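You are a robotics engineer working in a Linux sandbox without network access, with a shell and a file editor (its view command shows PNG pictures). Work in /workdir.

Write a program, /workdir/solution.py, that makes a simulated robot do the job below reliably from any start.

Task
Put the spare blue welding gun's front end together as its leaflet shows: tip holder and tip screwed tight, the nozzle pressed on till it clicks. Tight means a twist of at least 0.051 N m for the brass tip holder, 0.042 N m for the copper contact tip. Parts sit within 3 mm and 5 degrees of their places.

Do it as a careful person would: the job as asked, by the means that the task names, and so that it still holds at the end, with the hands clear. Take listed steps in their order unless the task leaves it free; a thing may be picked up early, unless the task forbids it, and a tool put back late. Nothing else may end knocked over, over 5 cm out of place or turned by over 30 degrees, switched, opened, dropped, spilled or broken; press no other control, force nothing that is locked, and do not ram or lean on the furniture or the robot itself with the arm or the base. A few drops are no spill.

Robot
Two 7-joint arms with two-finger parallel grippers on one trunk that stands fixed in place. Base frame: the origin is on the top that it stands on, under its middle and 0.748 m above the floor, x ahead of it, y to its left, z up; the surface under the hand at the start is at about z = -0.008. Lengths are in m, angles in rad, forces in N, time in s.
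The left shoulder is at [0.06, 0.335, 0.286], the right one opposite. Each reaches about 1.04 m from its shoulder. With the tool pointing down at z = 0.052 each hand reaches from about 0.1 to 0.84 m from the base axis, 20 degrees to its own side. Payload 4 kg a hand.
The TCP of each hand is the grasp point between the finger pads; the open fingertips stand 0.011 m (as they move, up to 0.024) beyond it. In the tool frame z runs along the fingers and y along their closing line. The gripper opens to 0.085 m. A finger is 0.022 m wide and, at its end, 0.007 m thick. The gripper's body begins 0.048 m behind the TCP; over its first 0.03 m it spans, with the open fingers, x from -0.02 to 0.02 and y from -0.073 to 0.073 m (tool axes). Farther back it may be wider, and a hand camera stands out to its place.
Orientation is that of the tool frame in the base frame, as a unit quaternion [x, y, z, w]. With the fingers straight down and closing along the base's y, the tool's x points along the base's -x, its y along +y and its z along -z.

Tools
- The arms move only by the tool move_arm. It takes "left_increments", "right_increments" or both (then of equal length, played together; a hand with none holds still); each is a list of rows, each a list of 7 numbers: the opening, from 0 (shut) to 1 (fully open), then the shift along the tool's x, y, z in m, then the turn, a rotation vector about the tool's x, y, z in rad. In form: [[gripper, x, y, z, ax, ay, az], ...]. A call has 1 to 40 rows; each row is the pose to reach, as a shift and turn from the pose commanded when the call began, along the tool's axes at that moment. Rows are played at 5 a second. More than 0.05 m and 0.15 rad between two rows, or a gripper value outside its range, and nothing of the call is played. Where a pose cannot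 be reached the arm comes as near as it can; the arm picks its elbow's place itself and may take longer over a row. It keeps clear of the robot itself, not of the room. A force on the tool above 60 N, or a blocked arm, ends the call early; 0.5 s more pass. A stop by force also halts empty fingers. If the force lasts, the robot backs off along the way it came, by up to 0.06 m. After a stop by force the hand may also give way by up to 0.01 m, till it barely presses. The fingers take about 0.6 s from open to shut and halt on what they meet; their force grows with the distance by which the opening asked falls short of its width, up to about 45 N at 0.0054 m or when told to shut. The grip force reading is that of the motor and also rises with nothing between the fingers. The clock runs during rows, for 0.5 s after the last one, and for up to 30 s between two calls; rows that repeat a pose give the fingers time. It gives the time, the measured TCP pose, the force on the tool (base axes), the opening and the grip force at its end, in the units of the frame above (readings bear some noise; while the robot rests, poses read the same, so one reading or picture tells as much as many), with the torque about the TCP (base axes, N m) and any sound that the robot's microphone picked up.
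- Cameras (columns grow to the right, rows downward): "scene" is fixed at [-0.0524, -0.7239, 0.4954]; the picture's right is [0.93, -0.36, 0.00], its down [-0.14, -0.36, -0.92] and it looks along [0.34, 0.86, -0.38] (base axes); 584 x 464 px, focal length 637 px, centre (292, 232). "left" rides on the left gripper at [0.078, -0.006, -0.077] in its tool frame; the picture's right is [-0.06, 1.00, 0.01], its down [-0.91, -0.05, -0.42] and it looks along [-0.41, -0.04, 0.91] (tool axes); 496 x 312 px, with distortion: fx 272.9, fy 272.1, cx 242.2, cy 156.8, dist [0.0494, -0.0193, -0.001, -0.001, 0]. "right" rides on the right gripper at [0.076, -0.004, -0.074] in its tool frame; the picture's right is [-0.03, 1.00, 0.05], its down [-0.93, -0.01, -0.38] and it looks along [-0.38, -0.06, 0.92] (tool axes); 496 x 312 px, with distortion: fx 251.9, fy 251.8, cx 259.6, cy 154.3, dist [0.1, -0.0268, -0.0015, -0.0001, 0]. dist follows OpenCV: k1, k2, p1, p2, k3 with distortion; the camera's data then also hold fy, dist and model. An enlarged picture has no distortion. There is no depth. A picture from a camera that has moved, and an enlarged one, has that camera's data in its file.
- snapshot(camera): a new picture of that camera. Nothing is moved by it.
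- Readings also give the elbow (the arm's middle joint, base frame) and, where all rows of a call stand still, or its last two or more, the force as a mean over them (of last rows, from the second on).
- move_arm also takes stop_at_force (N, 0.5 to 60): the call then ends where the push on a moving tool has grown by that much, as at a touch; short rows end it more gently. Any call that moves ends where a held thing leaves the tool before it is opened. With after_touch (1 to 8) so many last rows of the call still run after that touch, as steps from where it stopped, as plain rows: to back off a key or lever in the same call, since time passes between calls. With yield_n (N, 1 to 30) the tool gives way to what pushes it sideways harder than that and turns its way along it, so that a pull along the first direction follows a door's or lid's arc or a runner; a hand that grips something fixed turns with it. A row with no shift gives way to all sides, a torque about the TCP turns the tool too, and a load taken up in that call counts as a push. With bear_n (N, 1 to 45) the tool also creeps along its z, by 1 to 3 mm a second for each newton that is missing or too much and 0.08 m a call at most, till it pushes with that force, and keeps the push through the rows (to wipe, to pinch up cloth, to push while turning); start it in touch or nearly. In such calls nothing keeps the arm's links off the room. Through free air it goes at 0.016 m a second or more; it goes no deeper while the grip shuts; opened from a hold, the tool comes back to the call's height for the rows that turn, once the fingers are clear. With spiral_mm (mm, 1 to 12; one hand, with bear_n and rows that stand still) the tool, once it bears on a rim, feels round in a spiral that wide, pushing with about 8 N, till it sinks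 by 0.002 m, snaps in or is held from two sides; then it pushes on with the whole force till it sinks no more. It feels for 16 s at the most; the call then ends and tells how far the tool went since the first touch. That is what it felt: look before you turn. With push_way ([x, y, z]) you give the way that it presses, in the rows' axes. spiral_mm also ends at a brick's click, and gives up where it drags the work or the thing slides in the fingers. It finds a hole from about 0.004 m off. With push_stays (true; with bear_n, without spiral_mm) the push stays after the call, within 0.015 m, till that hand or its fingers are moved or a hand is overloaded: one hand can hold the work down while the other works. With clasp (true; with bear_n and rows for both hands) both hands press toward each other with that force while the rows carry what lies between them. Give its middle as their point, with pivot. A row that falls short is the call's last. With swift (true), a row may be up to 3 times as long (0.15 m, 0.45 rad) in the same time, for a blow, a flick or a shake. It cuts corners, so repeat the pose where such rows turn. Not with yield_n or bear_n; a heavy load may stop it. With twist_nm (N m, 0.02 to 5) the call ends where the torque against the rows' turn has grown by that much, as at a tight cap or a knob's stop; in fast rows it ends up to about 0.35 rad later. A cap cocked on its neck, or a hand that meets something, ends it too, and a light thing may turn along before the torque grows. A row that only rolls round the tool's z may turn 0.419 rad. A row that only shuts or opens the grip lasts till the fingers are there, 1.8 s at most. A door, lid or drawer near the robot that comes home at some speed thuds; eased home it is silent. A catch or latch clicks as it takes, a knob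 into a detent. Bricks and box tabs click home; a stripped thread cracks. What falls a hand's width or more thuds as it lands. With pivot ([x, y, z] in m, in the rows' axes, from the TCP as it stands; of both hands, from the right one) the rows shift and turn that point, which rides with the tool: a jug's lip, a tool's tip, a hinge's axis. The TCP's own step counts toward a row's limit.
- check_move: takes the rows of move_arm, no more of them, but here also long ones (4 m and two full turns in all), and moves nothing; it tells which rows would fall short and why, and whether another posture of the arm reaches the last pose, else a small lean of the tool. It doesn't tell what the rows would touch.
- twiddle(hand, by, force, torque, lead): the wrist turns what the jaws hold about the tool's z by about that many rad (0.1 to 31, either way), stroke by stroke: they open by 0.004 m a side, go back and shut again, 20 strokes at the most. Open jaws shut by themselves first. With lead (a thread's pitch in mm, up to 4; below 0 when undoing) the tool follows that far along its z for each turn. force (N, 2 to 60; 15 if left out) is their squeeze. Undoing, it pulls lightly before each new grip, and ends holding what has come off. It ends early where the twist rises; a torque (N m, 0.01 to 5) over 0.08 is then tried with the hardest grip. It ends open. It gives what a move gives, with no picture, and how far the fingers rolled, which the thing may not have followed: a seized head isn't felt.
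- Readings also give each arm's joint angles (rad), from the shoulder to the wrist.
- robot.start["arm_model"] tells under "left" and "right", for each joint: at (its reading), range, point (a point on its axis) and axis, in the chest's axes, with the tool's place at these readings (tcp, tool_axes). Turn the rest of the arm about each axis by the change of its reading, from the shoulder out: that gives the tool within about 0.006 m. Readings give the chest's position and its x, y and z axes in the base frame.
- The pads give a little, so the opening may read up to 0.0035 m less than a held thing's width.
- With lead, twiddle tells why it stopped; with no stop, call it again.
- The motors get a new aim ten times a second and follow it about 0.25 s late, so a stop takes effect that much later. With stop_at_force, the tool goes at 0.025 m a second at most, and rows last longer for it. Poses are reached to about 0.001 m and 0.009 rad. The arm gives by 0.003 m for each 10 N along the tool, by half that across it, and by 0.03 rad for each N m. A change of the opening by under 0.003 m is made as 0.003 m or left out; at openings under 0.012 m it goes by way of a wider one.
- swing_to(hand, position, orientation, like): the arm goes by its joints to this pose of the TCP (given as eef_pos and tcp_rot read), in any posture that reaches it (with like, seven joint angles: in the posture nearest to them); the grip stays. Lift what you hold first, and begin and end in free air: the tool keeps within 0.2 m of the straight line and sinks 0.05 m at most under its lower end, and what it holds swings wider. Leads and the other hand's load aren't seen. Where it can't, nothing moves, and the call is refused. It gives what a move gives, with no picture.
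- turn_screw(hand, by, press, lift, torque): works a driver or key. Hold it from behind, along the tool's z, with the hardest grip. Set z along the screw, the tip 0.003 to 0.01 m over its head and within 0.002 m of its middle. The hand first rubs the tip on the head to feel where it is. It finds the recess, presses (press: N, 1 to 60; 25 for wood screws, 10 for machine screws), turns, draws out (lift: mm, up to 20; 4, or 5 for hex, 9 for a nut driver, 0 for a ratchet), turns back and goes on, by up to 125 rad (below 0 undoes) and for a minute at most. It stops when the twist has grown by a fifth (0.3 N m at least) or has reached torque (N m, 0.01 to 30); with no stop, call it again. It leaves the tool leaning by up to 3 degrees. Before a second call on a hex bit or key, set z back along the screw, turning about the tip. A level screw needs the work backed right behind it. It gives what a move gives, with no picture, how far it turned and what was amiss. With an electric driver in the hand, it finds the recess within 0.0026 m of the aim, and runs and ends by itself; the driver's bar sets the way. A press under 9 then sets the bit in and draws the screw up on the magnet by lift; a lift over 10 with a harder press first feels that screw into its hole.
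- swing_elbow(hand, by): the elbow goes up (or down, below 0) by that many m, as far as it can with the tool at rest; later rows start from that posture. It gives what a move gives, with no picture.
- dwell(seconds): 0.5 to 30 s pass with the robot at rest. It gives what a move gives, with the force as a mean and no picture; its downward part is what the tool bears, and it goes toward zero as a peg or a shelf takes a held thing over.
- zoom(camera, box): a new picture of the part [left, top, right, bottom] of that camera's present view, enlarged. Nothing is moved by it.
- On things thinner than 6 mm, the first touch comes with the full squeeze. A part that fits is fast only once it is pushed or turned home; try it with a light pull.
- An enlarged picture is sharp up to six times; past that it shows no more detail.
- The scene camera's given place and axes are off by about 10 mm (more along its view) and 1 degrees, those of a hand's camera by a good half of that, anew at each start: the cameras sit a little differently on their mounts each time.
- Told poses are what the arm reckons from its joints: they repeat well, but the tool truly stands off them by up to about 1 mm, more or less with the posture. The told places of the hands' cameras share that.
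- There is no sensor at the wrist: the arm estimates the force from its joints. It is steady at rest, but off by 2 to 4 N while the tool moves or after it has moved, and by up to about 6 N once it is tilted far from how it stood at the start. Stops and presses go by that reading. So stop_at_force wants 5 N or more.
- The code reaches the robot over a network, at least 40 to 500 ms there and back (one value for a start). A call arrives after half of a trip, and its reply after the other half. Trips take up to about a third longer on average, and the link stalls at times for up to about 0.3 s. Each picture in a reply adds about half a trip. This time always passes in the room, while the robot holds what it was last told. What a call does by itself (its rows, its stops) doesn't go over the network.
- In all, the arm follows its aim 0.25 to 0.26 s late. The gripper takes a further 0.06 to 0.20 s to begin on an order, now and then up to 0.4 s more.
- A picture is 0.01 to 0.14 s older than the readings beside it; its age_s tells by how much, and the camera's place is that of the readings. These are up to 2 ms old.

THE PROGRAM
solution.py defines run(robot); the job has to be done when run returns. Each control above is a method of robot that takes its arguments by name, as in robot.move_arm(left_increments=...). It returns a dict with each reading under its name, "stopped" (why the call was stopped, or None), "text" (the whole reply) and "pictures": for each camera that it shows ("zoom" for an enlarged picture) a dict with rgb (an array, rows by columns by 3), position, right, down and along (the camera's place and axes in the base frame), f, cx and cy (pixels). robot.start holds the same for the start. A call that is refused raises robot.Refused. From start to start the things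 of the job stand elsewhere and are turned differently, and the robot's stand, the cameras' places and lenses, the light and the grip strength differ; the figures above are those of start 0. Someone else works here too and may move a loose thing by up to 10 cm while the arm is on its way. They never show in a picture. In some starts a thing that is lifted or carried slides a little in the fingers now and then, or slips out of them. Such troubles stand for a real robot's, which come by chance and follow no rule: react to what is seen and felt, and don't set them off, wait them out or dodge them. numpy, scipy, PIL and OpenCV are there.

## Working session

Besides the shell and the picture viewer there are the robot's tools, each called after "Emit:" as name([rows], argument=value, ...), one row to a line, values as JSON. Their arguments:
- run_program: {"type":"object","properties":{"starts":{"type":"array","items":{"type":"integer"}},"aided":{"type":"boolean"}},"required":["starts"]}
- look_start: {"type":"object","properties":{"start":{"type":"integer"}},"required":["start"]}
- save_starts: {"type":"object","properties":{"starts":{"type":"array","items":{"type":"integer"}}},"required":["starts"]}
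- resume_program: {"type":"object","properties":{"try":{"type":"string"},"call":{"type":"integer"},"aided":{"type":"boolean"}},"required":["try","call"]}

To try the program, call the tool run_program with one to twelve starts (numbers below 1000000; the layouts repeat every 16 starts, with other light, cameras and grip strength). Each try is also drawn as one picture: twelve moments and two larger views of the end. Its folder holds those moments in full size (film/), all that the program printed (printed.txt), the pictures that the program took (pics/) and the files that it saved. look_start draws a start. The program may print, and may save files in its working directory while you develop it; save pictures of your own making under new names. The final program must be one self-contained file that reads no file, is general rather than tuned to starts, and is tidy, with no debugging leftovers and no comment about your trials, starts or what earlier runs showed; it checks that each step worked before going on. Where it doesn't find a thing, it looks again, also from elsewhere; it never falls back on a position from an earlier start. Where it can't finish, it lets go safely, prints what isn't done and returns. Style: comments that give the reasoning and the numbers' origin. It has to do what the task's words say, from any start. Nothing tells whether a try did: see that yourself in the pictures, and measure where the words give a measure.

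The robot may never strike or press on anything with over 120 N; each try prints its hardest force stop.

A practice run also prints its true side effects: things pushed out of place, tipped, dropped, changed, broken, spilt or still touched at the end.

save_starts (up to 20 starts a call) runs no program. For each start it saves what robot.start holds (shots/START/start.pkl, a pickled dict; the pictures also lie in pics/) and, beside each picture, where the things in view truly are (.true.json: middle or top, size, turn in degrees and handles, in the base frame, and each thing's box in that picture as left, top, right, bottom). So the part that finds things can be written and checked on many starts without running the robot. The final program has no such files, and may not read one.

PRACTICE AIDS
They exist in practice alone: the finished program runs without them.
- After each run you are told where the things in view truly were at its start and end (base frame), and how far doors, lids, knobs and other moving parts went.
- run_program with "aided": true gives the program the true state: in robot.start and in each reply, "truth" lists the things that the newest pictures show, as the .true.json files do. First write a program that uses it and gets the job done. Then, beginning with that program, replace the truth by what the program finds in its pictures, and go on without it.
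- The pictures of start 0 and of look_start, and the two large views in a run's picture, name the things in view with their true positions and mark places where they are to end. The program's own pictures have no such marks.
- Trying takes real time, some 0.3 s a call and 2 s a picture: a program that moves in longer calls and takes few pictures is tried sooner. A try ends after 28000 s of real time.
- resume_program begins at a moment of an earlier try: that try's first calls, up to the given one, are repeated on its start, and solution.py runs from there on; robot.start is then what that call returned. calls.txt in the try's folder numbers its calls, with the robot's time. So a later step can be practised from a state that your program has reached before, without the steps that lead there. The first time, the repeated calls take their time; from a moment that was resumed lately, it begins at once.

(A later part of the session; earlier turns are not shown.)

```bash
cd /workdir && cat src/p1_base.py src/p2_kit.py
```

```text
"""Assemble the front end of the spare welding gun."""
import re
from dataclasses import dataclass, replace
from functools import cached_property
from itertools import product

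import cv2
import numpy as np
from scipy import ndimage
from scipy.spatial import ConvexHull, cKDTree
from scipy.spatial.transform import Rotation

MM = 1e-3
AHEAD, _, UP = np.eye(3)


class Trouble(Exception):
    """A step did not work out; the text says what was seen or felt."""


class Lost(Trouble):
    """The part isn't where it was taken to be; place is where to look for it first."""

    def __init__(self, text, place):
        super().__init__(text)
        self.place = place


# ---------------------------------------------------------------- geometry

def unit(v):
    return v / np.maximum(np.linalg.norm(v, axis=-1, keepdims=True), 1e-12)


def turn(vector):
    return Rotation.from_rotvec(vector).as_matrix()


def turn_vector(matrix):
    return Rotation.from_matrix(matrix).as_rotvec()


def heading(angle):
    """Level unit vector(s) at this azimuth."""
    angle = np.asarray(angle, float)
    return np.stack([np.cos(angle), np.sin(angle), 0 * angle], -1)


def azimuth_of(v):
    return np.arctan2(v[1], v[0])


def angle_between(a, b):
    return np.arccos(np.clip(unit(a) @ unit(b), -1, 1))


def frame_round(axis):
    """Some right-handed frame whose z is the axis."""
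    x = unit(np.cross([0, 1.0, 0] if abs(axis[2]) > 0.9 else UP, axis))
    return np.c_[x, np.cross(axis, x), axis]


def axes_near(axis, reach, step):
    """The axis tilted by up to reach to all sides."""
    return turn(grid(span(reach, step), span(reach, step), [0]) @ frame_round(axis).T) @ axis


def tool_frame(azimuth, lean=0.0):
    """Fingers down, the camera's side toward azimuth; lean > 0 lifts that side."""
    return turn(UP * azimuth) @ turn([0, -lean, 0]) @ np.diag([1.0, -1.0, -1.0])


def grid(*ranges):
    """All combinations of the given values, one per row."""
    return np.stack(np.meshgrid(*ranges, indexing='ij'), -1).reshape(-1, len(ranges)).astype(float)


def span(reach, step):
    """Values from -reach to reach that include zero."""
    count = int(round(reach / step))
    return np.arange(-count, count + 1) * step


def sample(image, uv):
    """Bilinear look-up at any array of pixel places; zero outside the image."""
    flat = np.nan_to_num(np.asarray(uv, np.float32).reshape(-1, 2), nan=-9.0)
    rows = np.vstack([flat, np.zeros((-len(flat) % 1024 or 1024, 2), np.float32)])
    values = cv2.remap(image, rows.reshape(-1, 1024, 2), None, cv2.INTER_LINEAR)
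    return values.reshape(-1, *image.shape[2:])[:len(flat)].reshape(*np.shape(uv)[:-1], *image.shape[2:])


@dataclass(frozen=True)
class Pose:
    """Where a turned part is: the middle of its lower end, and its axis from there."""
    foot: np.ndarray
    axis: np.ndarray

    def at(self, height):
        return self.foot + self.axis * height

    def seen_from(self, position, rotation):
        return Pose((self.foot - position) @ rotation, self.axis @ rotation)

    def carried_by(self, position, rotation):
        return Pose(position + rotation @ self.foot, rotation @ self.axis)


class Solid:
    """A turned body, given by (radius, height) corners of its outside and of its bore."""

    def __init__(self, outer, bore=(), scale=MM):
        self.outer = np.array(outer, float) * scale
        self.bore = np.array(bore, float).reshape(-1, 2) * scale
        self.radius = self.outer[:, 0].max()
        self.height = self.outer[-1, 1]

    def scaled(self, factor):
        return Solid(self.outer, self.bore, factor)

    def radius_at(self, height):
        return np.interp(height, self.outer[:, 1], self.outer[:, 0], left=0, right=0)

    def _hides(self, points, eye):
        steps = np.r_[np.arange(0.3, 4, 0.3), np.arange(4, 60, 1.5)] * MM
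        ray = points[:, None] + steps[None, :, None] * unit(eye - points)[:, None]
        r, z, skin = np.hypot(ray[..., 0], ray[..., 1]), ray[..., 2], 0.03 * MM
        inside = (r < self.radius_at(z) - skin) & (z > self.outer[0, 1] + skin) & (z < self.height - skin)
        if len(self.bore):
            inside &= r > np.interp(z, self.bore[:, 1], self.bore[:, 0], left=0, right=0) + skin
        return inside.any(1)

    def outline(self, eye, step=0.6 * MM):
        """Points and tangents of the rims and flanks that an eye sees, all in the body's frame."""
        points, tangents = [], []
        for r, z in np.vstack([self.outer, self.bore]):
            out = heading(np.linspace(0, 2 * np.pi, int(2 * np.pi * r / step) + 1, endpoint=False))
            points.append(out * r + UP * z)
            tangents.append(np.cross(UP, out))
        for (r0, z0), (r1, z1) in zip(self.outer, self.outer[1:]):
            slope = (r1 - r0) / max(z1 - z0, 1e-9)
            graze = (r0 + slope * (eye[2] - z0)) / max(np.hypot(*eye[:2]), 1e-9)
            if z1 - z0 > 1.6 * MM and abs(graze) < 1:
                rise = np.arange(step / 2, z1 - z0, step)[:, None]
                for out in heading(azimuth_of(eye) + np.array([-1, 1]) * np.arccos(graze)):
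                    points.append(out * (r0 + slope * rise) + UP * (z0 + rise))
                    tangents.append(np.tile(out * slope + UP, (len(rise), 1)))
        points, tangents = np.vstack(points), np.vstack(tangents)
        shown = ~self._hides(points, eye)
        return points[shown], tangents[shown]

    def placed_outline(self, pose, eye):
        frame = frame_round(pose.axis)
        points, tangents = self.outline((eye - pose.foot) @ frame)
        return pose.foot + points @ frame.T, tangents @ frame.T

    def wall(self, pose):
        """Points in the middle of the wall: from any side, the picture shows the body's colour there."""
        heights = np.linspace(0.25, 0.95, 5) * self.height
        inner = np.interp(heights, self.bore[:, 1], self.bore[:, 0]) if len(self.bore) else 0
        radii = (self.radius_at(heights) + inner) / 2
        points = radii[:, None, None] * heading(np.arange(12) * np.pi / 6) + heights[:, None, None] * UP
        return pose.foot + points.reshape(-1, 3) @ frame_round(pose.axis).T

    def crown(self, pose):
        """Points on the side of a ring that faces up."""
        if pose.axis[2] < 0.7:
            return pose.at(np.linspace(0.15, 0.85, 24)[:, None] * self.height) + UP * self.radius
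        circle = heading(np.arange(24) * np.pi / 12) @ frame_round(pose.axis).T
        return pose.at(self.height) + circle * (self.outer[-1, 0] + self.bore[-1, 0]) / 2

    def middle_height(self, rise):
        """How high its middle is when it rests on a floor and its axis has this upward part."""
        return (self.outer[:, 0] * np.sqrt(max(1 - rise ** 2, 0)) - (self.outer[:, 1] - self.height / 2) * rise).max()

    @cached_property
    def templates(self):
        """Outline points and tangents for eyes over +x, every 5 degrees from the axis.

        Each has 64 points, spread evenly as that eye sees them and sorted round the middle.
        """
        table = []
        for angle in np.radians(np.arange(2.5, 180, 5)):
            middle, facing = UP * self.height / 2, turn([0, angle, 0])
            points, tangents = self.outline(middle + 0.3 * facing[:, 2])
            flat = (points - middle) @ facing[:, :2]
            gaps = np.where(np.linalg.norm(tangents @ facing[:, :2], axis=1) > 0.3, np.inf, 0)
            picked = []
            for _ in range(64):
                picked.append(gaps.argmax())
                gaps = np.minimum(gaps, np.linalg.norm(flat - flat[picked[-1]], axis=1))
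            picked.sort(key=lambda index: azimuth_of(flat[index]))
            table.append((points[picked], tangents[picked]))
        return np.array(table, np.float32)


# ---------------------------------------------------------------- pictures

class View:
    """An undistorted picture with its camera's pose."""

    def __init__(self, picture, position, rotation, grey):
        self.rgb, self.grey = picture['rgb'], grey
        self.f, self.centre = picture['f'], np.array([picture['cx'], picture['cy']]) - 0.5
        self.size = np.array(self.rgb.shape[1::-1])
        self.position, self.rotation = position, rotation
        self._fields = {}

    @cached_property
    def tints(self):
        """Lightness, redness and yellowness: logarithms, against the grey of the finger pads."""
        logs = np.log(cv2.GaussianBlur(self.rgb.astype(np.float32), (0, 0), 1.0) / self.grey + 0.08)
        return (logs @ np.array([[1 / 3, 1 / 3, 1 / 3], [1, -1, 0], [0, 1, -1]]).T).astype(np.float32)

    @cached_property
    def slopes(self):
        """Gradients of brightness and two colour differences, in units of the picture's grain."""
        mix = np.array([[1 / 3, 1 / 3, 1 / 3], [1, -1, 0], [0.5, 0.5, -1]], np.float32)
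        image = cv2.GaussianBlur(self.rgb.astype(np.float32) @ mix.T, (0, 0), 1.0)
        gx, gy = cv2.Sobel(image, -1, 1, 0) / 8, cv2.Sobel(image, -1, 0, 1) / 8
        fine = gx - cv2.GaussianBlur(gx, (0, 0), 3.0)
        grain = np.maximum(1.48 * np.median(np.abs(fine), axis=(0, 1)), [0.35, 0.2, 0.2]).astype(np.float32)
        return gx / grain, gy / grain

    def edge_field(self, blur):
        """Edge direction as a doubled angle; its length nears 1 on any edge well over the grain."""
        blur = max(0.5, round(2 * blur) / 2)
        if blur not in self._fields:
            gx, gy = self.slopes
            xx, yy, xy = (cv2.GaussianBlur((a * b).sum(2), (0, 0), 0.6) for a, b in ((gx, gx), (gy, gy), (gx, gy)))
            # Dividing by the strongest edge nearby keeps the ridge of a glaring edge as thin as any other.
            level = cv2.dilate(xx + yy, np.ones((5, 5), np.uint8)) + 30
            field = cv2.GaussianBlur(np.dstack([xx - yy, 2 * xy]) / level[..., None], (0, 0), blur)
            self._fields[blur] = field * np.float32(np.hypot(1.1, blur) / 1.1)
        return self._fields[blur]

    def project(self, points):
        seen = (points - self.position) @ self.rotation
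        return self.centre + self.f * seen[..., :2] / np.maximum(seen[..., 2:], 1e-3)

    def shows(self, points, margin=0.0):
        uv = self.project(points)
        return ((uv > margin) & (uv < self.size - 1 - margin)).all(-1)

    def rays(self, uv):
        uv = np.asarray(uv, float)
        return np.concatenate([(uv - self.centre) / self.f, np.ones_like(uv[..., :1])], -1) @ self.rotation.T

    def on_level(self, uv, z):
        """Where the rays of these pixels meet the level plane at z."""
        rays = self.rays(uv)
        return self.position + rays * ((z - self.position[2]) / np.minimum(rays[..., 2], -1e-3))[..., None]

    def pixels_per_metre(self, point):
        return self.f / max((point - self.position) @ self.rotation[:, 2], 0.02)

    def normals(self, points, tangents):
        along = unit(self.project(points + 1e-4 * tangents) - self.project(points))
        return np.stack([-along[..., 1], along[..., 0]], -1)

    def agreement(self, uv, normals, blur):
        """For each pixel place: about 1 on an edge with that normal, 0 on none, -1 on one across it."""
        field = sample(self.edge_field(blur), uv)
        nx, ny = normals[..., 0], normals[..., 1]
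        return np.clip(field[..., 0] * (nx * nx - ny * ny) + field[..., 1] * 2 * nx * ny, -1, 1)

    def nearest_edges(self, uv, normals, reach):
        """Distance along each normal to the likeliest edge within about reach pixels, and its weight."""
        steps = np.arange(-np.ceil(reach) - 1, np.ceil(reach) + 1.1, 0.5)
        places = uv[:, None] + steps[None, :, None] * normals[:, None]
        gx, gy = (sample(slope, places) for slope in self.slopes)
        nx, ny = normals[:, None, :1], normals[:, None, 1:]
        across = np.linalg.norm(gx * nx + gy * ny, axis=2)
        along = np.linalg.norm(gy * nx - gx * ny, axis=2)
        middle = across[:, 2:-2]
        peak = (middle >= across[:, 1:-3]) & (middle > across[:, 3:-1])
        peak &= (middle > 4) & (middle > 1.5 * along[:, 2:-2])
        merit = peak * np.sqrt(middle) * np.exp(-(steps[2:-2] / reach) ** 2)
        row, best = np.arange(len(uv)), merit.argmax(1) + 2
        before, top, after = (across[row, best + k] for k in (-2, 0, 2))
        offset = steps[best] + np.clip(0.5 * (after - before) / np.maximum(2 * top - before - after, 1e-6), -0.5, 0.5)
        return offset, peak.any(1) * np.minimum(top / 15, 1)


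def in_all(views, points, margin):
    return np.all([view.shows(points, margin) for view in views], 0)


def outline_scores(solid, view, feet, axes, slack):
    """How well the picture's edges follow the solid at many poses at once (0 to 1); slack is in m."""
    axes = np.broadcast_to(axes, feet.shape)
    toward = unit(view.position - feet - axes * solid.height / 2)
    side = unit(np.cross(axes, toward))
    frames = (np.stack([np.cross(side, axes), side, axes], 1) @ view.rotation).astype(np.float32)
    origins = ((feet - view.position) @ view.rotation).astype(np.float32)
    bins = np.minimum(np.degrees(np.arccos(np.clip((toward * axes).sum(1), -1, 1))) // 5, 35).astype(int)
    blur = slack * view.pixels_per_metre(feet.mean(0))
    scores = []
    for k in range(0, len(feet), 2000):
        batch = slice(k, k + 2000)
        points = solid.templates[bins[batch], 0] @ frames[batch] + origins[batch, None]
        tangents = solid.templates[bins[batch], 1] @ frames[batch]
        flat = points[..., :2] / np.maximum(points[..., 2:], 1e-3)
        along = unit(tangents[..., :2] - flat * tangents[..., 2:])
        normals = np.stack([-along[..., 1], along[..., 0]], -1)
        sectors = view.agreement(view.centre + view.f * flat, normals, blur).reshape(-1, 8, 8).mean(2)
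        # A thing that is there has edges all round; a chance fit has them on one or two sides.
        scores.append(sectors.mean(1) - 0.5 * sectors.std(1))
    return np.concatenate(scores)


def best_pose(solid, views, middles, axes, slack):
    """Of all these middles with all these axes, the pose whose outline fits the views best, and its score."""
    axes, middles = np.repeat(axes, len(middles), 0), np.tile(middles, (len(axes), 1))
    feet = middles - axes * solid.height / 2
    scores = np.mean([outline_scores(solid, view, feet, axes, slack) for view in views], 0)
    best = scores.argmax()
    return Pose(feet[best], axes[best]), float(scores[best])


def peaks(places, scores, apart, count):
    """Indices of the highest scores whose places lie that far apart."""
    scores, picked = np.array(scores, float), []
    while len(picked) < count and len(scores) and scores.max() > -np.inf:
        picked.append(scores.argmax())
        scores[np.linalg.norm((places - places[picked[-1]])[:, :2], axis=1) < apart] = -np.inf
    return picked


def fit_edges(outline_of, views, spread, reaches):
    """Robust least squares of a model's outline on the pictures' edges.

    outline_of(x, view) gives the outline's points and tangents for parameters x, and a function that
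    moves these points by a small change of x. x starts at zero and is held there as loosely as spread
    says. reaches (m) are the search widths of the rounds. Gives x and the share of the outline that
    lies on edges.
    """
    spread = np.array(spread, float)
    x = np.zeros(len(spread))
    for reach in reaches:
        stiffness, pull, supports = np.eye(len(x)), -x / spread, []
        for view in views:
            points, tangents, moved = outline_of(x, view)
            uv, normals = view.project(points), view.normals(points, tangents)
            pixels = max(reach * view.pixels_per_metre(points.mean(0)), 1.5)
            offset, weight = view.nearest_edges(uv, normals, pixels)
            shown = max(view.shows(points, 2).sum(), len(points) / 5)
            supports.append(np.sum((weight > 0) & (np.abs(offset) < 0.6 * pixels)) / shown)
            # Neighbouring points err alike, so ten of them count as one measurement good to a pixel.
            weight = 0.1 * weight / (1 + (3 * offset / pixels) ** 2) * 10 / pixels
            rates = np.array([((view.project(moved(step)) - uv) * normals).sum(1) * 1e3
                              for step in np.diag(spread) * 1e-3])
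            stiffness += (rates * weight) @ rates.T
            pull += (rates * weight) @ offset
        x = x + np.linalg.solve(stiffness, pull) * spread
    return x, float(np.mean(supports))


FINE = np.array([1.0, 0.7, 0.5, 0.35, 0.25, 0.2, 0.2]) * MM


def fit_solid(solid, views, pose, shift=(3 * MM,) * 3, tilt=1e-6, size=1e-6, above=-1.0, flanks=True):
    """Refine a pose on the edges. Gives the pose, the size factor and the share of outline found.

    shift, tilt and size say how free each is. Only the outline above that height on the solid counts,
    and without flanks only its rims.
    """
    sideways = frame_round(pose.axis)[:, :2]

    def pose_of(x):
        axis = turn(sideways @ x[3:5]) @ pose.axis
        return Pose(pose.at(solid.height / 2) + x[:3] - axis * solid.height / 2 * (1 + x[5]), axis)

    def outline_of(x, view):
        points, tangents = solid.scaled(1 + x[5]).placed_outline(pose_of(x), view.position)
        counted = ((points - pose_of(x).foot) @ pose.axis > above) & (flanks | (np.abs(tangents @ pose.axis) < 0.5))
        points, tangents = points[counted], tangents[counted]
        arms = points - pose.at(solid.height / 2) - x[:3]
        return points, tangents, lambda d: points + d[:3] + np.cross(sideways @ d[3:5], arms) + d[5] * arms

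    x, support = fit_edges(outline_of, views, [*shift, tilt, tilt, size], FINE)
    return pose_of(x), 1 + x[5], support


# ---------------------------------------------------------------- the kit
# Profiles are in mm, measured in enlarged pictures. The whole kit comes a few percent larger or
# smaller; that one factor is measured on the gun's neck. Heights on the gun count from its flange.

NECK = Solid([(12.43, -4), (12.43, 0), (5.92, 0), (5.92, 38.8), (4.7, 40.3), (3.93, 40.3), (3.93, 47.4), (3, 49)])
FLANGE_HEIGHT = 115.4 * MM
BOARD_SIDE, BOARD_HEIGHT, PLATE_HEIGHT = 150 * MM, 14 * MM, 5 * MM
PEG, MIDDLE_PEG, PEG_PITCH = Solid([(5, 0), (5, 6)]), Solid([(3.4, 0), (3.4, 6)]), 50 * MM


def ring(outer, bore, height):
    return Solid([(outer - 0.4, 0), (outer, 0.4), (outer, height - 0.4), (outer - 0.4, height)],
                 [(bore + 0.8, 0), (bore, 0.8), (bore, height - 0.8), (bore + 0.8, height)])


@dataclass(frozen=True, eq=False)
class Part:
    name: str
    solid: Solid
    colour: tuple          # ranges of its lightness, redness and yellowness; see View.tints
    seat: float            # height of its foot on the gun when it is home
    flank: tuple           # the straight stretch of its side that the pads may hold
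    keep: float = -9.0     # the pads stay above this height on it, clear of its collar and of the gun
    widest: tuple = ()     # a stretch that the pads may hold in any way, just to move it
    proud: float = 0.0     # how much higher than home it rests before it is screwed or pressed
    reversible: bool = False
    coiled: bool = False
    ceramic: bool = False
    clicks: bool = False
    sunk: float = 0.0      # how deep it stands in the board
    pitch: float = 0.0     # of its thread, mm
    torque: float = 0.0    # to tighten it with, N m

    def scaled(self, factor):
        mm = factor * MM
        return replace(self, solid=self.solid.scaled(factor), seat=self.seat * mm, proud=self.proud * mm,
                       flank=tuple(h * mm for h in self.flank), widest=tuple(h * mm for h in self.widest),
                       keep=self.keep * mm, sunk=self.sunk * mm)

    def floor(self, pose):
        """The height of what it rests on in this pose."""
        return skin(self.solid, pose)[:, 2].min() + self.sunk * (pose.axis[2] > 0.7)


# In the leaflet's order. The torques are twice the least that counts as tight, as the arm only
# estimates them; the holder gets the higher one, so that tightening the tip doesn't move it.
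KIT = (
    Part('heat shield', ring(13.5, 6.4, 14), ((-1.3, 0.6), (-0.07, 0.05), (-0.16, 0.05)),
         seat=0, flank=(0.5, 13.5), reversible=True),
    Part('insulator', ring(9.5, 6.4, 12), ((-1.2, 0.6), (0.65, 1.4), (-0.25, 0.55)),
         seat=14, flank=(0.5, 11.5), reversible=True),
    Part('spring', Solid([(8.7, 0), (8.7, 13)], [(6.8, 0), (6.8, 13)]), ((-0.5, 0.9), (-0.04, 0.15), (-0.1, 0.17)),
         seat=26, flank=(0.5, 12.5), reversible=True, coiled=True),
    Part('tip holder', Solid([(9.5, 0), (9.5, 3.5), (9, 4), (6.4, 4), (6.4, 27), (5.45, 28)],
                             [(5, 0), (4.2, 0.8), (3.3, 27.3), (3.95, 28)]), ((-0.8, 1.7), (0, 0.38), (0.42, 1.8)),
         seat=40.5, flank=(5, 26.5), keep=6.5, widest=(0, 3.5), proud=5.2, pitch=1.25, torque=0.11),
    Part('diffuser', ring(9.7, 7, 20), ((0.7, 2), (-0.05, 0.05), (-0.1, 0.07)),
         seat=44.5, flank=(0.5, 19.5), reversible=True, ceramic=True),
    Part('contact tip', Solid([(2.2, 0), (3, 0.8), (3, 7), (5, 7), (5, 25.7), (2.8, 31)]),
         ((-1.1, 1.2), (0.42, 1.1), (0.3, 2)),
         seat=61.4, flank=(8, 25.5), keep=8, widest=(7, 25.5), proud=3.7, sunk=7, pitch=1.0, torque=0.085),
    Part('nozzle', Solid([(12.5, 0), (12.5, 58.5), (9.25, 81)], [(10, 0), (10, 58), (7.25, 81)]),
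         ((-0.9, 1.8), (-0.06, 0.38), (-0.12, 0.7)),
         seat=14, flank=(22, 58), keep=18, widest=(0.5, 40), proud=14.6, clicks=True),
)


def stacked(base, part, height):
    """The outside of base with a part slipped over it, its foot at that height."""
    low, high = height + part.sunk, height + part.solid.height
    own = part.solid.outer[part.solid.outer[:, 1] >= part.sunk - 1e-6] + [0, height]
    corners = [base.outer[base.outer[:, 1] < low - 0.05 * MM], [[base.radius_at(low - 0.05 * MM), low]], own]
    if base.height > high + 0.5 * MM:
        corners += [[[base.radius_at(high + 0.05 * MM), high]], base.outer[base.outer[:, 1] > high + 0.05 * MM]]
        bore = base.bore
    else:
        bore = part.solid.bore[-2:] + [0, height]
    corners = np.vstack(corners)
    return Solid(corners[corners[:, 0] > 0], bore, 1.0)
```

```bash
cd /workdir && cat src/p3_hand.py src/p4_bench.py
```

```text
# ---------------------------------------------------------------- the hands
FULL_OPENING = 85 * MM
WRIST = 0.31    # from the TCP back to the joint that bends the wrist


def fingertip(width):
    """How far the fingertips stand beyond the TCP: they swing on 57 mm links, 24 mm out at the most."""
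    return 24.2 * MM - 57.2 * MM + np.sqrt((57.2 * MM) ** 2 - (width / 2 - 5.75 * MM) ** 2)


def pad_outline(width):
    """The pads' straight edges that face the hand's camera, in the tool frame.

    The corners (mm from the inner face and from the fingertip) were measured in enlarged pictures:
    the grey flank's four sides, then the rubber's end and its far side.
    """
    flank = [(11.7, 1.53, -38.1), (11.44, 1.58, -3.8), (11.44, 6.64, -3.8), (11.7, 6.59, -38.1)]
    edges = [(flank[k - 1], flank[k], 24 if k % 2 else 12) for k in range(4)]
    edges += [((11.42, 0.02, -0.56), (-10.44, 0.02, -0.72), 16), ((-10.42, 0.02, -4), (-10.16, -0.03, -38.2), 24)]
    points = np.vstack([a + np.linspace(0.12, 0.88, n)[:, None] * np.subtract(b, a) for a, b, n in edges])
    points = points * MM + [0, width / 2, fingertip(width)]
    tangents = np.vstack([np.tile(unit(np.subtract(b, a)), (n, 1)) for a, b, n in edges])
    return np.vstack([points, points * [1, -1, 1]]), np.vstack([tangents, tangents * [1, -1, 1]])


def told_camera(picture):
    left, _, right = np.linalg.svd(np.c_[picture['right'], picture['down'], picture['along']])
    return np.array(picture['position']), left @ right


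class Link:
    """The robot, its latest readings, and the sounds that it has picked up."""

    def __init__(self, robot):
        self.robot, self.readings, self.sounds = robot, robot.start, ''

    def call(self, control, **arguments):
        try:
            self.readings = getattr(self.robot, control)(**arguments)
        except self.robot.Refused as refusal:
            raise Trouble(f'{control} was refused: {refusal}') from None
        self.sounds += str(self.readings.get('heard') or '')
        return self.readings


class Hand:
    """One arm with its gripper and camera."""

    def __init__(self, link, name):
        self.link, self.name = link, name
        start = link.robot.start
        model, chest = start['arm_model'][name], np.array(start['chest axes'])
        self.rest, self.limits = np.array(model['at']), np.array(model['range'])
        self.joint_points = start['chest position'] + np.array(model['point']) @ chest
        self.joint_axes = unit(np.array(model['axis']) @ chest)
        self.rest_pose = (start['chest position'] + np.array(model['tcp']) @ chest,
                          (np.array(model['tool_axes']) @ chest).T)
        self.shoulder, self.denied = self.joint_points[1], []    # denied: poses that the arm failed to get to
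        self.opening, self.aim, self.load, self.grey = self.width, self.pose, None, np.ones(3)
        self.lens = start['pictures'].get(name) or link.robot.snapshot(camera=name)['pictures'][name]
        position, rotation = self.pose
        eye, axes = told_camera(self.lens)
        self.told_mount = self.mount = ((eye - position) @ rotation, rotation.T @ axes)

    def reading(self, key):
        return np.array(self.link.readings[f'{self.name}_{key}'], float)

    @property
    def pose(self):
        return self.reading('eef_pos'), Rotation.from_quat(self.reading('tcp_rot')).as_matrix()

    @property
    def width(self):
        return float(self.reading('width'))

    # -- kinematics

    def forward(self, joints):
        """The TCP's pose at these joint angles, and each joint's point and axis."""
        rotation, shift, points, axes = np.eye(3), np.zeros(3), [], []
        turns = turn(self.joint_axes * (joints - self.rest)[:, None])
        for point, axis, joint_turn in zip(self.joint_points, self.joint_axes, turns):
            points.append(rotation @ point + shift)
            axes.append(rotation @ axis)
            shift = shift + rotation @ (point - joint_turn @ point)
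            rotation = rotation @ joint_turn
        return rotation @ self.rest_pose[0] + shift, rotation @ self.rest_pose[1], np.array(points), np.array(axes)

    def posture(self, position, rotation, margin=0.08, near=None):
        """Joint angles for a pose with the elbow straight up, or None where a joint nears its limit.

        Always taking this posture keeps the elbow off the bench, and makes the arm's own error,
        which changes with the posture, the same when it looks at a place and when it works there.
        near: the angles that the arm comes from. The last joint then stops short of its limit and
        leaves the tool a little rolled; driven on against that limit, the arm would drop its elbow.
        """
        joints = near
        if near is None:
            wrist = position - WRIST * rotation[:, 2] - self.shoulder
            joints = np.array([azimuth_of(wrist) * self.joint_axes[0, 2], 0.4, 0, 1.7, 0, 1.0, 0])
            _, now, _, axes = self.forward(joints)
            joints[6] = np.arctan2(np.cross(now[:, 0], rotation[:, 0]) @ axes[6], now[:, 0] @ rotation[:, 0])
        for _ in range(30):
            place, now, points, axes = self.forward(joints)
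            error = np.r_[position - place, 0.3 * turn_vector(rotation @ now.T)]
            if np.abs(error).max() < 0.2 * MM:
                if near is not None:
                    joints = np.r_[joints[:6], np.clip(joints[6], *0.98 * self.limits[6])]
                joints = (joints + np.pi) % (2 * np.pi) - np.pi
                inside = (joints > self.limits[:, 0] + margin) & (joints < self.limits[:, 1] - margin)
                return joints if inside.all() else None
            rates = np.r_[np.cross(axes, place - points).T, 0.3 * axes.T]
            rates[:, 2] = 0
            step = rates.T @ np.linalg.solve(rates @ rates.T + 1e-4 * np.eye(6), error)
            joints = joints + step / max(1, 2 * np.abs(step).max())
        return None

    def boxes(self, width, between=0.0):
        """The hand's bulk in the tool frame, one box a row: x and y limits, front z, and the room wished.

        From the fingertips back: pads, their backing, inner links, knuckles, outer links, palm, the
        gripper's base, the box opposite the camera, the camera and the wrist (mm, from pictures).
        Every box runs back to the wrist joint, so it also covers the way in along the fingers.
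        between is the width that stays free between the pads as they close.
        """
        half, inner, (x, y, z) = width / 2 / MM, between / 2 / MM, self.mount[0] / MM
        fingers = [(-11, 11, *sorted((side * inner, side * (half + thick))), front, wish)
                   for thick, front, wish in ((7, 24.2, 3), (13, 18, 4)) for side in (-1, 1)]
        even = [(20, half + 22, -6, 8), (14, half + 32, -14, 10), (20, half + 42, -27, 12), (21, 73, -42, 12),
                (40, 40, -96, 15)]
        odd = [(-54, 0, -35, 35, -78, 15), (0, x + 24, y - 20, y + 20, z + 3, 15), (-50, 80, -50, 50, -130, 20)]
        return np.array(fingers + [(-a, a, -b, b, front, wish) for a, b, front, wish in even] + odd) * MM

    # -- motion

    def rows_to(self, position, rotation, step, hold):
        here, axes = self.aim
        change = np.r_[(position - here) @ axes, turn_vector(axes.T @ rotation)]
        count = max(1, np.linalg.norm(change[:3]) / step, np.linalg.norm(change[3:]) / 0.13)
        count = min(int(np.ceil(count)), 40 - hold)
        grip = float(np.clip(self.opening / FULL_OPENING, 0, 1))
        return [[grip, *(change * min(k / count, 1)).tolist()] for k in range(1, count + hold + 1)]

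    def move(self, position=None, rotation=None, opening=None, step=25 * MM, hold=1, **options):
        """Go in a straight line. Rows count from the commanded pose, so that is what is kept track of."""
        position = self.aim[0] if position is None else np.array(position, float)
        rotation = self.aim[1] if rotation is None else rotation
        if opening is not None:
            self.opening = opening
        rows = self.rows_to(position, rotation, step, hold)
        reply = self.link.call('move_arm', **{f'{self.name}_increments': rows}, **options)
        strayed = np.linalg.norm(self.pose[0] - position) > 5 * MM
        self.aim = self.pose if reply['stopped'] or strayed or 'bear_n' in options else (position, rotation)
        self.check_load()
        return reply

    def stages(self, first, last):
        """Postures that lead from the first to the last, so near each other that the tool goes almost straight.

        A plain swing would bulge far ahead, toward the wall; these are drawn back to where its ends are.
        """
        def front(joints):
            place, axes = self.forward(joints)[:2]
            return place[0] + max(-WRIST * axes[0, 2], 0)

        stages = np.linspace(first, last, int(np.abs(last - first)[:6].max() / 0.75) + 2)
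        # Nearer than 0.45 m the hand would not get past its own shoulder.
        limit = max(front(first), front(last), 0.45)
        for joints in stages[1:-1]:
            place, axes = self.forward(joints)[:2]
            drawn = self.posture(place - AHEAD * max(front(joints) - limit, 0), axes, 0.0, joints)
            if drawn is not None and np.abs(drawn - joints).max() < 1.2:
                joints[:] = drawn
        return stages

    def swing(self, goal):
        """Go by the joints to these angles."""
        for joints in self.stages(self.reading('joint angles'), goal)[1:]:
            place, axes = self.forward(joints)[:2]
            reply = self.link.call('swing_to', hand=self.name, position=place.tolist(), like=joints.tolist(),
                                   orientation=Rotation.from_matrix(axes).as_quat().tolist())
            self.aim = self.pose if reply['stopped'] else (place, axes)
            self.check_load()
            if np.linalg.norm(self.pose[0] - place) > 10 * MM:
                raise Trouble('the arm was stopped on its way')

    def check_load(self):
        if self.load and self.width < self.opening + 1.2 * MM:
            self.load = None
            raise Lost('it slipped out of the fingers', self.pose[0])

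    # -- camera

    def camera_at(self, position, rotation):
        return position + rotation @ self.mount[0], rotation @ self.mount[1]

    def stand_off(self, target, rotation, distance, row=-0.2):
        """The TCP position from which the camera sees target, a little off its axis, away from the fingers."""
        eye, axes = self.camera_at(np.zeros(3), rotation)
        return target - eye - distance * axes @ unit(np.array([0, row, 1.0]))

    def look(self, target, reach):
        """A picture that shows at least reach (m) all round target, as far as the lens allows."""
        eye, axes = self.camera_at(*self.pose)
        seen, size = (target - eye) @ axes, np.array(self.lens['rgb'].shape[1::-1], float)
        half = size / 2 * np.clip(2 * reach * self.lens['f'] / seen[2] / size[1], 1 / 6, 1)
        middle = np.array([self.lens['cx'], self.lens['cy']]) + self.lens['f'] * seen[:2] / seen[2]
        middle = np.clip(middle, half, size - half)
        box = [*(middle - half).tolist(), *(middle + half).tolist()]
        picture = self.link.robot.zoom(camera=self.name, box=box)['pictures']['zoom']
        eye, axes = told_camera(picture)
        rotation = axes @ self.told_mount[1].T
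        return View(picture, *self.camera_at(eye - rotation @ self.told_mount[0], rotation), self.grey)

    def calibrate(self):
        """Find the camera's true seat, and its colour cast, from its view of the grey finger pads.

        The told seat is off by a centimetre or two, but the parts have under a millimetre of play.
        Tells whether the pads' outline was found.
        """
        views = {}
        for width, reach in ((20 * MM, 30 * MM), (50 * MM, 34 * MM), (FULL_OPENING, 50 * MM)):
            self.move(opening=width, hold=5)
            views[self.look(self.pose[0] + self.pose[1] @ [0.005, 0, 0.005], reach)] = self.width
        mount, support = fit_mount(views, self.told_mount)
        if support > 0.7:
            view, width = next(iter(views.items()))
            self.mount = view.position, view.rotation = mount
            flanks = grid([11 * MM], np.array([-1, 1]) * (width / 2 + 4 * MM), np.arange(-8, 18) * MM)
            self.grey = np.median(sample(view.rgb.astype(np.float32), view.project(flanks[view.shows(flanks)])), 0)
        return support > 0.7


def fit_mount(views, told):
    """The camera's pose in the tool frame that lays the pads' outline on these views (view: opening)."""
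    eye, axes = told
    for shifts, blur in ((grid(span(30, 1.5), span(24, 1), span(48, 2)), 2.5),
                         (grid(span(5, 0.5), span(1, 0.25), span(10, 0.5)), 1.0)):
        eyes, total = eye + shifts * MM, 0
        for view, width in views.items():
            view.position, view.rotation = eye, axes
            points, tangents = (a[::4] for a in pad_outline(width))
            uv = view.project(points + (eye - eyes)[:, None])
            total = total + view.agreement(uv, view.normals(points, tangents), blur).mean(1)
        eye = eyes[total.argmax()]
    for view in views:
        view.position = eye

    def outline_of(x, view):
        points, tangents = (a @ turn(x[3:]).T for a in pad_outline(views[view]))
        return points + x[:3], tangents, lambda d: points + x[:3] + d[:3] + np.cross(d[3:], points)

    x, support = fit_edges(outline_of, views, [5 * MM] * 3 + [0.03] * 3, FINE)
    return ((eye - x[:3]) @ turn(x[3:]), turn(x[3:]).T @ axes), support


# ---------------------------------------------------------------- the bench
GRAZE = 1 * MM    # floors count as this much lower, since a fingertip may well brush them
TALL = 0.12       # the tallest loose things of the kits next door


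def balls(points, radius):
    """Obstacles are kept as rows of x, y, z and a radius."""
    return np.c_[points, np.broadcast_to(radius, len(points))]


def rod(start, end, radius):
    count = int(np.linalg.norm(np.subtract(end, start)) / (0.4 * radius)) + 2
    return balls(np.linspace(start, end, count), radius)


def skin(solid, pose):
    """Points all over a turned body, 3 mm apart or less."""
    heights = np.arange(solid.outer[0, 1], solid.height, 3 * MM)
    rims = np.vstack([solid.outer, solid.bore, np.c_[solid.radius_at(heights), heights]])
    points = rims[:, None, :1] * heading(np.arange(24) * np.pi / 12) + rims[:, None, 1:] * UP
    return pose.foot + points.reshape(-1, 3) @ frame_round(pose.axis).T


@dataclass(frozen=True)
class Slab:
    """A flat block on the bench: the middle of its top, its turn and its half sides."""
    top: np.ndarray
    azimuth: float
    half: np.ndarray

    def outside(self, points):
        """How far points lie beyond its sides, seen from above; below zero over it."""
        return (np.abs((points - self.top) @ turn(UP * self.azimuth))[..., :2] - self.half).max(-1)

    def shifted(self, shift):
< truncated lines 293-299 >
...(corners, axis=0)), (count, 1))

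    def fitted(self, views):
        """The slab shifted onto the edges in these views, and the share of its rim that lies on edges."""
        def outline_of(x, view):
            points, tangents = Slab(self.top + x[:3], self.azimuth + x[3], self.half).rim()
            return points, tangents, lambda d: points + d[:3] + np.cross(UP * d[3], points - self.top)

        x, support = fit_edges(outline_of, views, [2 * MM, 2 * MM, 0.5 * MM, 0.01], np.array([2.5, 2, 1.5, 1.5]) * MM)
        return Slab(self.top + x[:3] * [1, 1, 0], self.azimuth + x[3], self.half), support

    def surface(self):
        inner = grid(span(self.half[0] - 5 * MM, 9 * MM), span(self.half[1] - 5 * MM, 9 * MM), [0])
        return np.vstack([self.rim()[0], self.top + inner @ turn(UP * self.azimuth).T])


class Bench:
    """What has been seen: the gun, the board, the loose parts and whatever else stands about."""

    def __init__(self, neck, scale, handle):
        self.neck, self.scale = neck, scale
        self.level = neck.foot[2] - FLANGE_HEIGHT * scale
        # A bare wall shows no edges to measure. It rises some 0.44 m behind the gun, so the hands stop short of that.
        self.limit = neck.foot[0] + 0.37
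        self.stack = NECK.scaled(scale)
        self.loose = [part.scaled(scale) for part in KIT]
        self.places, self.board = {}, None
        self.peg_solids = [peg.scaled(scale) for peg in (MIDDLE_PEG, PEG)]
        self.setbacks = {part: [] for part in self.loose}    # places where a part could not be had
        self.clutter, self.seen = np.zeros((0, 3)), np.zeros((0, 3))
        self.backward = unit((handle - neck.foot) * [1, 1, 0])
        # The search for the parts starts from the bench in front of the gun.
        self.middle = (neck.foot - 0.1 * self.backward) * [1, 1, 0] + UP * self.level

        def at(back, down):
            return neck.foot + (self.backward * back - UP * down) * scale * MM

        # Swan neck, handle and clamp (mm back from the flange and down), and the plate that they stand on.
        self.gun = np.vstack([rod(at(0, 8), at(2, 17), 8 * MM), rod(at(2, 17), at(12, 29), 8 * MM),
                              rod(at(12, 29), at(50, 48), 8 * MM), rod(at(60, 53), at(142, 92), 22 * MM)])
        self.plate = Slab(at(67, 0) + UP * (PLATE_HEIGHT - FLANGE_HEIGHT) * scale, azimuth_of(self.backward),
                          np.array([88, 35]) * scale * MM)

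    def floor_under(self, points, margin=0.0):
        """The height of whatever is there to stand on, with the slabs taken wider by margin."""
        floor = np.full(np.shape(points)[:-1], self.level)
        for slab in filter(None, (self.plate, self.board)):
            floor = np.where(slab.outside(points) < margin, slab.top[2], floor)
        return floor

    def rebase(self, part):
        """Take the floors' heights from a part just measured, since the arm's own error changes with its posture."""
        pose = self.places[part]
        rise = UP * (part.floor(pose) - self.floor_under(pose.at(part.solid.height / 2)))
        if abs(self.level + rise[2] + FLANGE_HEIGHT * self.scale - self.neck.foot[2]) < 4 * MM:
            self.level, self.clutter = self.level + rise[2], self.clutter + rise
            self.plate, self.board = self.plate.shifted(rise), self.board and self.board.shifted(rise)

    def pegs(self):
        """Solid and pose of the board's pegs, three by three, but for those that a part stands on."""
        sites = grid(span(1, 1), span(1, 1), [0]) * PEG_PITCH * self.scale if self.board else ()
        pegs = [(self.peg_solids[bool(site.any())], Pose(self.board.top + turn(UP * self.board.azimuth) @ site, UP))
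                for site in sites]
        feet = [pose.foot for pose in self.places.values() if pose.axis[2] > 0.7]
        return [peg for peg in pegs if all(np.linalg.norm((peg[1].foot - foot)[:2]) > 6 * MM for foot in feet)]

    def fit_pegs(self, views, reach, step):
        """Shift the board till its pegs lie on those in the views: a part may lie right against one."""
        shifts = grid(span(reach, step), span(reach, step), [0])
        scores = sum(np.maximum(outline_scores(solid, view, pose.foot + shifts, UP, step / 2), 0) / len(views)
                     for view in views for solid, pose in self.pegs())
        note('pegs', scores.max(), shifts[scores.argmax()] * 1e3)
        if scores.max() > 0.2:
            self.board = self.board.shifted(shifts[scores.argmax()])

    def taken(self, point):
        """Whether a known part stands or lies at this point."""
        return any(np.linalg.norm((pose.at(height) - point)[:2]) < part.solid.radius
                   for part, pose in self.places.items() for height in np.linspace(0.2, 0.8, 4) * part.solid.height)

    def doubts(self, part, point):
        """After two setbacks at one place, the thing there may only look like the part."""
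        return sum(np.linalg.norm(point - place) < 10 * MM for place in self.setbacks[part]) > 1

    def give_up(self, part, why):
        """Forget where a part is. Gives the trouble to raise."""
        self.setbacks[part].append(self.places.pop(part).at(part.solid.height / 2))
        return Lost(why, self.setbacks[part][-1])

    def take_in(self, views):
        """Replace what is known of the clutter wherever all these views reach."""
        if not views:
            return
        spots = grid(np.arange(-0.1, 1, 0.02), span(1, 0.02), [0])
        self.seen = np.unique(np.vstack([self.seen, spots[in_all(views, spots + UP * self.level, 4)]]), axis=0)
        self.clutter = np.vstack([self.clutter[~in_all(views, self.clutter, 30)], edge_cloud(views, self.level)])

    def strays(self):
        """The clutter's points that none of the known things accounts for."""
        # Heights scatter by 2 mm, and twice that on shadows and wood grain.
        floor = np.maximum(self.floor_under(self.clutter, 8 * MM), self.level + 2 * MM)
        points = self.clutter[self.clutter[:, 2] > floor + 3 * MM]
        known = [skin(self.stack, self.neck)] + [skin(part.solid, pose) for part, pose in self.places.items()]
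        points = points[cKDTree(np.vstack(known) * [1, 1, 0.5]).query(points * [1, 1, 0.5])[0] > 7 * MM]
        for solid, pose in self.pegs():
            points = points[np.linalg.norm(points - pose.foot, axis=1) > solid.height + 5 * MM]
        gaps = np.linalg.norm(points[:, None] - self.gun[:, :3], axis=2) - self.gun[:, 3]
        return points[gaps.min(1, initial=1) > 6 * MM]

    def unseen(self):
        """Posts as tall as a leaflet, where the bench ahead of the robot hasn't been looked at."""
        posts = grid(np.arange(0.2, 0.85, 0.06), span(0.9, 0.06), [0])
        if not len(self.seen):
            return np.zeros((0, 4))
        gap = cKDTree(self.seen).query(posts)[0]
        posts = posts[(gap > 0.06) & (gap < 0.2)]
        return balls(np.vstack([posts + UP * (self.level + z) for z in (0.04, 0.11, 0.18, 0.25)]), 0.04)

    def obstacles(self, without=None):
        """Everything in the way but one part; the stack on the neck is left out with without=NECK."""
        things = [skin(part.solid, pose) for part, pose in self.places.items() if part is not without]
        things += [skin(*peg) for peg in self.pegs()]
        things += [slab.surface() - UP * GRAZE for slab in filter(None, (self.plate, self.board))]
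        if without is not NECK:
            things.append(skin(self.stack, self.neck))
        # The cameras see less of the bench's width the higher up, so tall things count as wider.
        strays = self.strays()
        radius = 1 * MM + 0.12 * np.maximum(strays[:, 2] - self.level - 0.05, 0)
        return np.vstack([balls(np.vstack(things), 0.3 * MM), self.gun, balls(strays, radius), self.unseen()])


def bulk(hand, width, load=None):
    """The hand's boxes, and one more round the part that it holds."""
    if load is None:
        return hand.boxes(width)
    held = skin(load[0].solid, load[1])
    low, high = held.min(0), held.max(0)
    return np.vstack([hand.boxes(width), [low[0], high[0], low[1], high[1], high[2], 5 * MM]])


class Space:
    """Tells how much room a hand has among obstacles."""
    HAND_LENGTH = 0.37

    def __init__(self, obstacles, level, limit):
        self.points, self.radii = obstacles[:, :3].astype(np.float32), obstacles[:, 3]
        self.level, self.limit = level, limit

    def room(self, boxes, position, rotation, margin=0.0):
        """The tightest gap of any box less the margin, as a share of the room wished for that box."""
        x, y, z = rotation.T.astype(np.float32) @ (self.points - position.astype(np.float32)).T
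        reach = self.radii + margin + 20 * MM
        near = (z < boxes[:, 4].max() + reach) & (np.abs(y) < 0.085 + reach) & (np.abs(x - 0.02) < 0.085 + reach)
        near &= z > -self.HAND_LENGTH - reach
        x, y, z = x[near], y[near], z[near]
        x0, x1, y0, y1, front, wish = boxes.T[..., None]
        beyond = np.maximum([np.maximum(x0 - x, x - x1), np.maximum(y0 - y, y - y1), z - front], 0)
        gaps = (np.sqrt((beyond ** 2).sum(0)) - self.radii[near]).min(1, initial=1, keepdims=True)
        for (a, b, c), height in ((rotation[2], position[2] - self.level), (-rotation[0], self.limit - position[0])):
            lowest = np.minimum(a * x0, a * x1) + np.minimum(b * y0, b * y1) + np.minimum(c * front, -c * self.HAND_LENGTH)
            gaps = np.minimum(gaps, height + lowest)
        return float(((gaps - margin) / wish).min())

    def clears_forearm(self, hand, joints):
        elbow, _, wrist = hand.forward(joints)[2][3:6]
        tall = self.points[:, 2] + self.radii > min(elbow[2], wrist[2]) - 0.07
        offsets, along = self.points[tall] - wrist, elbow - wrist
        offsets = offsets - np.clip(offsets @ along / (along @ along), 0, 1)[:, None] * along
        return bool((np.linalg.norm(offsets, axis=1) - self.radii[tall] > 0.06).all())


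class Arms:
    """Both hands. One works at a time, while the other waits out at its side."""
    HIGH = 0.36    # TCP height that clears the leaflets, the tallest things here (under 0.29 m)

    def __init__(self, robot):
        self.link = Link(robot)
        self.hands = [Hand(self.link, 'left'), Hand(self.link, 'right')]
        self.bench, self.at_work = None, list(self.hands)

    def other(self, hand):
        return self.hands[hand is self.hands[0]]

    @staticmethod
    def waiting_pose(hand):
        side = np.sign(hand.shoulder[1])
        return hand.shoulder * [1, 1, 0] + 0.38 * heading(side * 1.1) + UP * 0.42, tool_frame(side * 1.1)

    def space(self, hand, without=None):
        """The bench with the robot itself: this arm's base, the waiting arm, and the post and its clamp."""
        own, other = hand.shoulder, self.other(hand).shoulder
        fixed = [rod(own * [1, 1, 0], own, 0.068), rod(other * [1, 1, 0], other + UP * 0.4, 0.068),
                 rod([0, 0, 0], [0, 0, 0.05], 0.058), rod([0, 0, 0.08], [0.05, 0, 0.08], 0.036),
                 rod([0, 0, 0.1], [-0.1, 0, 0.7], 0.03)]
        return Space(np.vstack([self.bench.obstacles(without), *fixed]), self.bench.level - GRAZE, self.bench.limit + 0.02)

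    def withdraw(self, hand):
        self.travel(hand, *self.waiting_pose(hand), alone=False)
        self.at_work = [other for other in self.at_work if other is not hand]

    def travel(self, hand, position, rotation, opening=None, alone=True):
        """Up, across and down to a pose, no higher than the things in between call for."""
        if alone:
            if self.other(hand) in self.at_work:
                self.withdraw(self.other(hand))
            self.at_work = [hand]
        if opening is not None:
            hand.move(opening=opening, hold=3)
        hand.denied.append((position, rotation))
        try:
            up, first, last = self.route(hand, position, rotation)
            if np.linalg.norm(up - hand.aim[0]) > 2 * MM:
                hand.move(up, hand.forward(first)[1], hold=0)
            hand.swing(last)
            hand.move(position, rotation)
        except Lost:
            hand.denied.pop()
            raise
        if np.linalg.norm(hand.pose[0] - position) > 5 * MM:
            raise Trouble('the arm fell short of its goal')
        hand.denied.pop()

    def route(self, hand, position, rotation):
        """The place to rise to, the joint angles there, and those over the goal to swing to."""
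        goal = hand.posture(position, rotation, 0.0)
        if goal is None:
            raise Trouble('the place is out of reach')
        if self.bench is None:
            return hand.aim[0], None, goal
        ends = (*hand.aim, hand.reading('joint angles'), -0.2), (position, rotation, goal, 0.0)
        space, boxes = self.space(hand), bulk(hand, max(hand.opening, hand.width), hand.load)
        options = []
        for height in np.arange(min(hand.aim[0][2], position[2]), 0.45, 0.03):
            (up, first, leaving), (over, last, arriving) = (self.way_up(hand, space, boxes, *end, height) for end in ends)
            if first is None or last is None:
                continue
            across = 1.0
            stages = hand.stages(first, last)
            for joints in np.vstack([np.linspace(a, b, int(np.abs(b - a).max() / 0.06) + 2) for a, b in zip(stages, stages[1:])]):
                place, axes = hand.forward(joints)[:2]
                # Room to spare for a part that slides in the fingers, and more in mid swing.
                spare = 10 * MM + 0.12 * min(np.linalg.norm(place - up), np.linalg.norm(place - over), 0.2)
                across = min(across, space.room(boxes, place, axes, spare))
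            options.append((min(across, 0) + min(leaving, 0) + min(arriving, 0), height, up, first, last))
            if across > 0:
                break
        if not options:
            raise Trouble('the arm finds no way there')
        if max(options, key=lambda option: option[:2])[0] < 0: note('TIGHT ROUTE', *max(options, key=lambda option: option[:2])[:2], across, leaving, arriving)
        return max(options, key=lambda option: option[:2])[2:]

    @staticmethod
    def way_up(hand, space, boxes, position, rotation, joints, margin, height):
        """The roomier way from a pose to that height, straight up or back along the fingers.

        Gives the place and the joint angles at its top, and the room along it.
        """
        rise, best = max(height - position[2], 0), (position, None, -np.inf)
        for top in (position - rotation[:, 2] * rise / max(-rotation[2, 2], 0.6), position + UP * rise):
            top[2] = position[2] + rise
            raised = hand.posture(top, rotation, margin, joints)
            if raised is not None:
                room = min(space.room(boxes, place, rotation) for place in np.linspace(top, position, int(rise / 0.02) + 1))
                if min(room, 1) >= best[2]:
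                    best = top, raised, min(room, 1)
        return best
```

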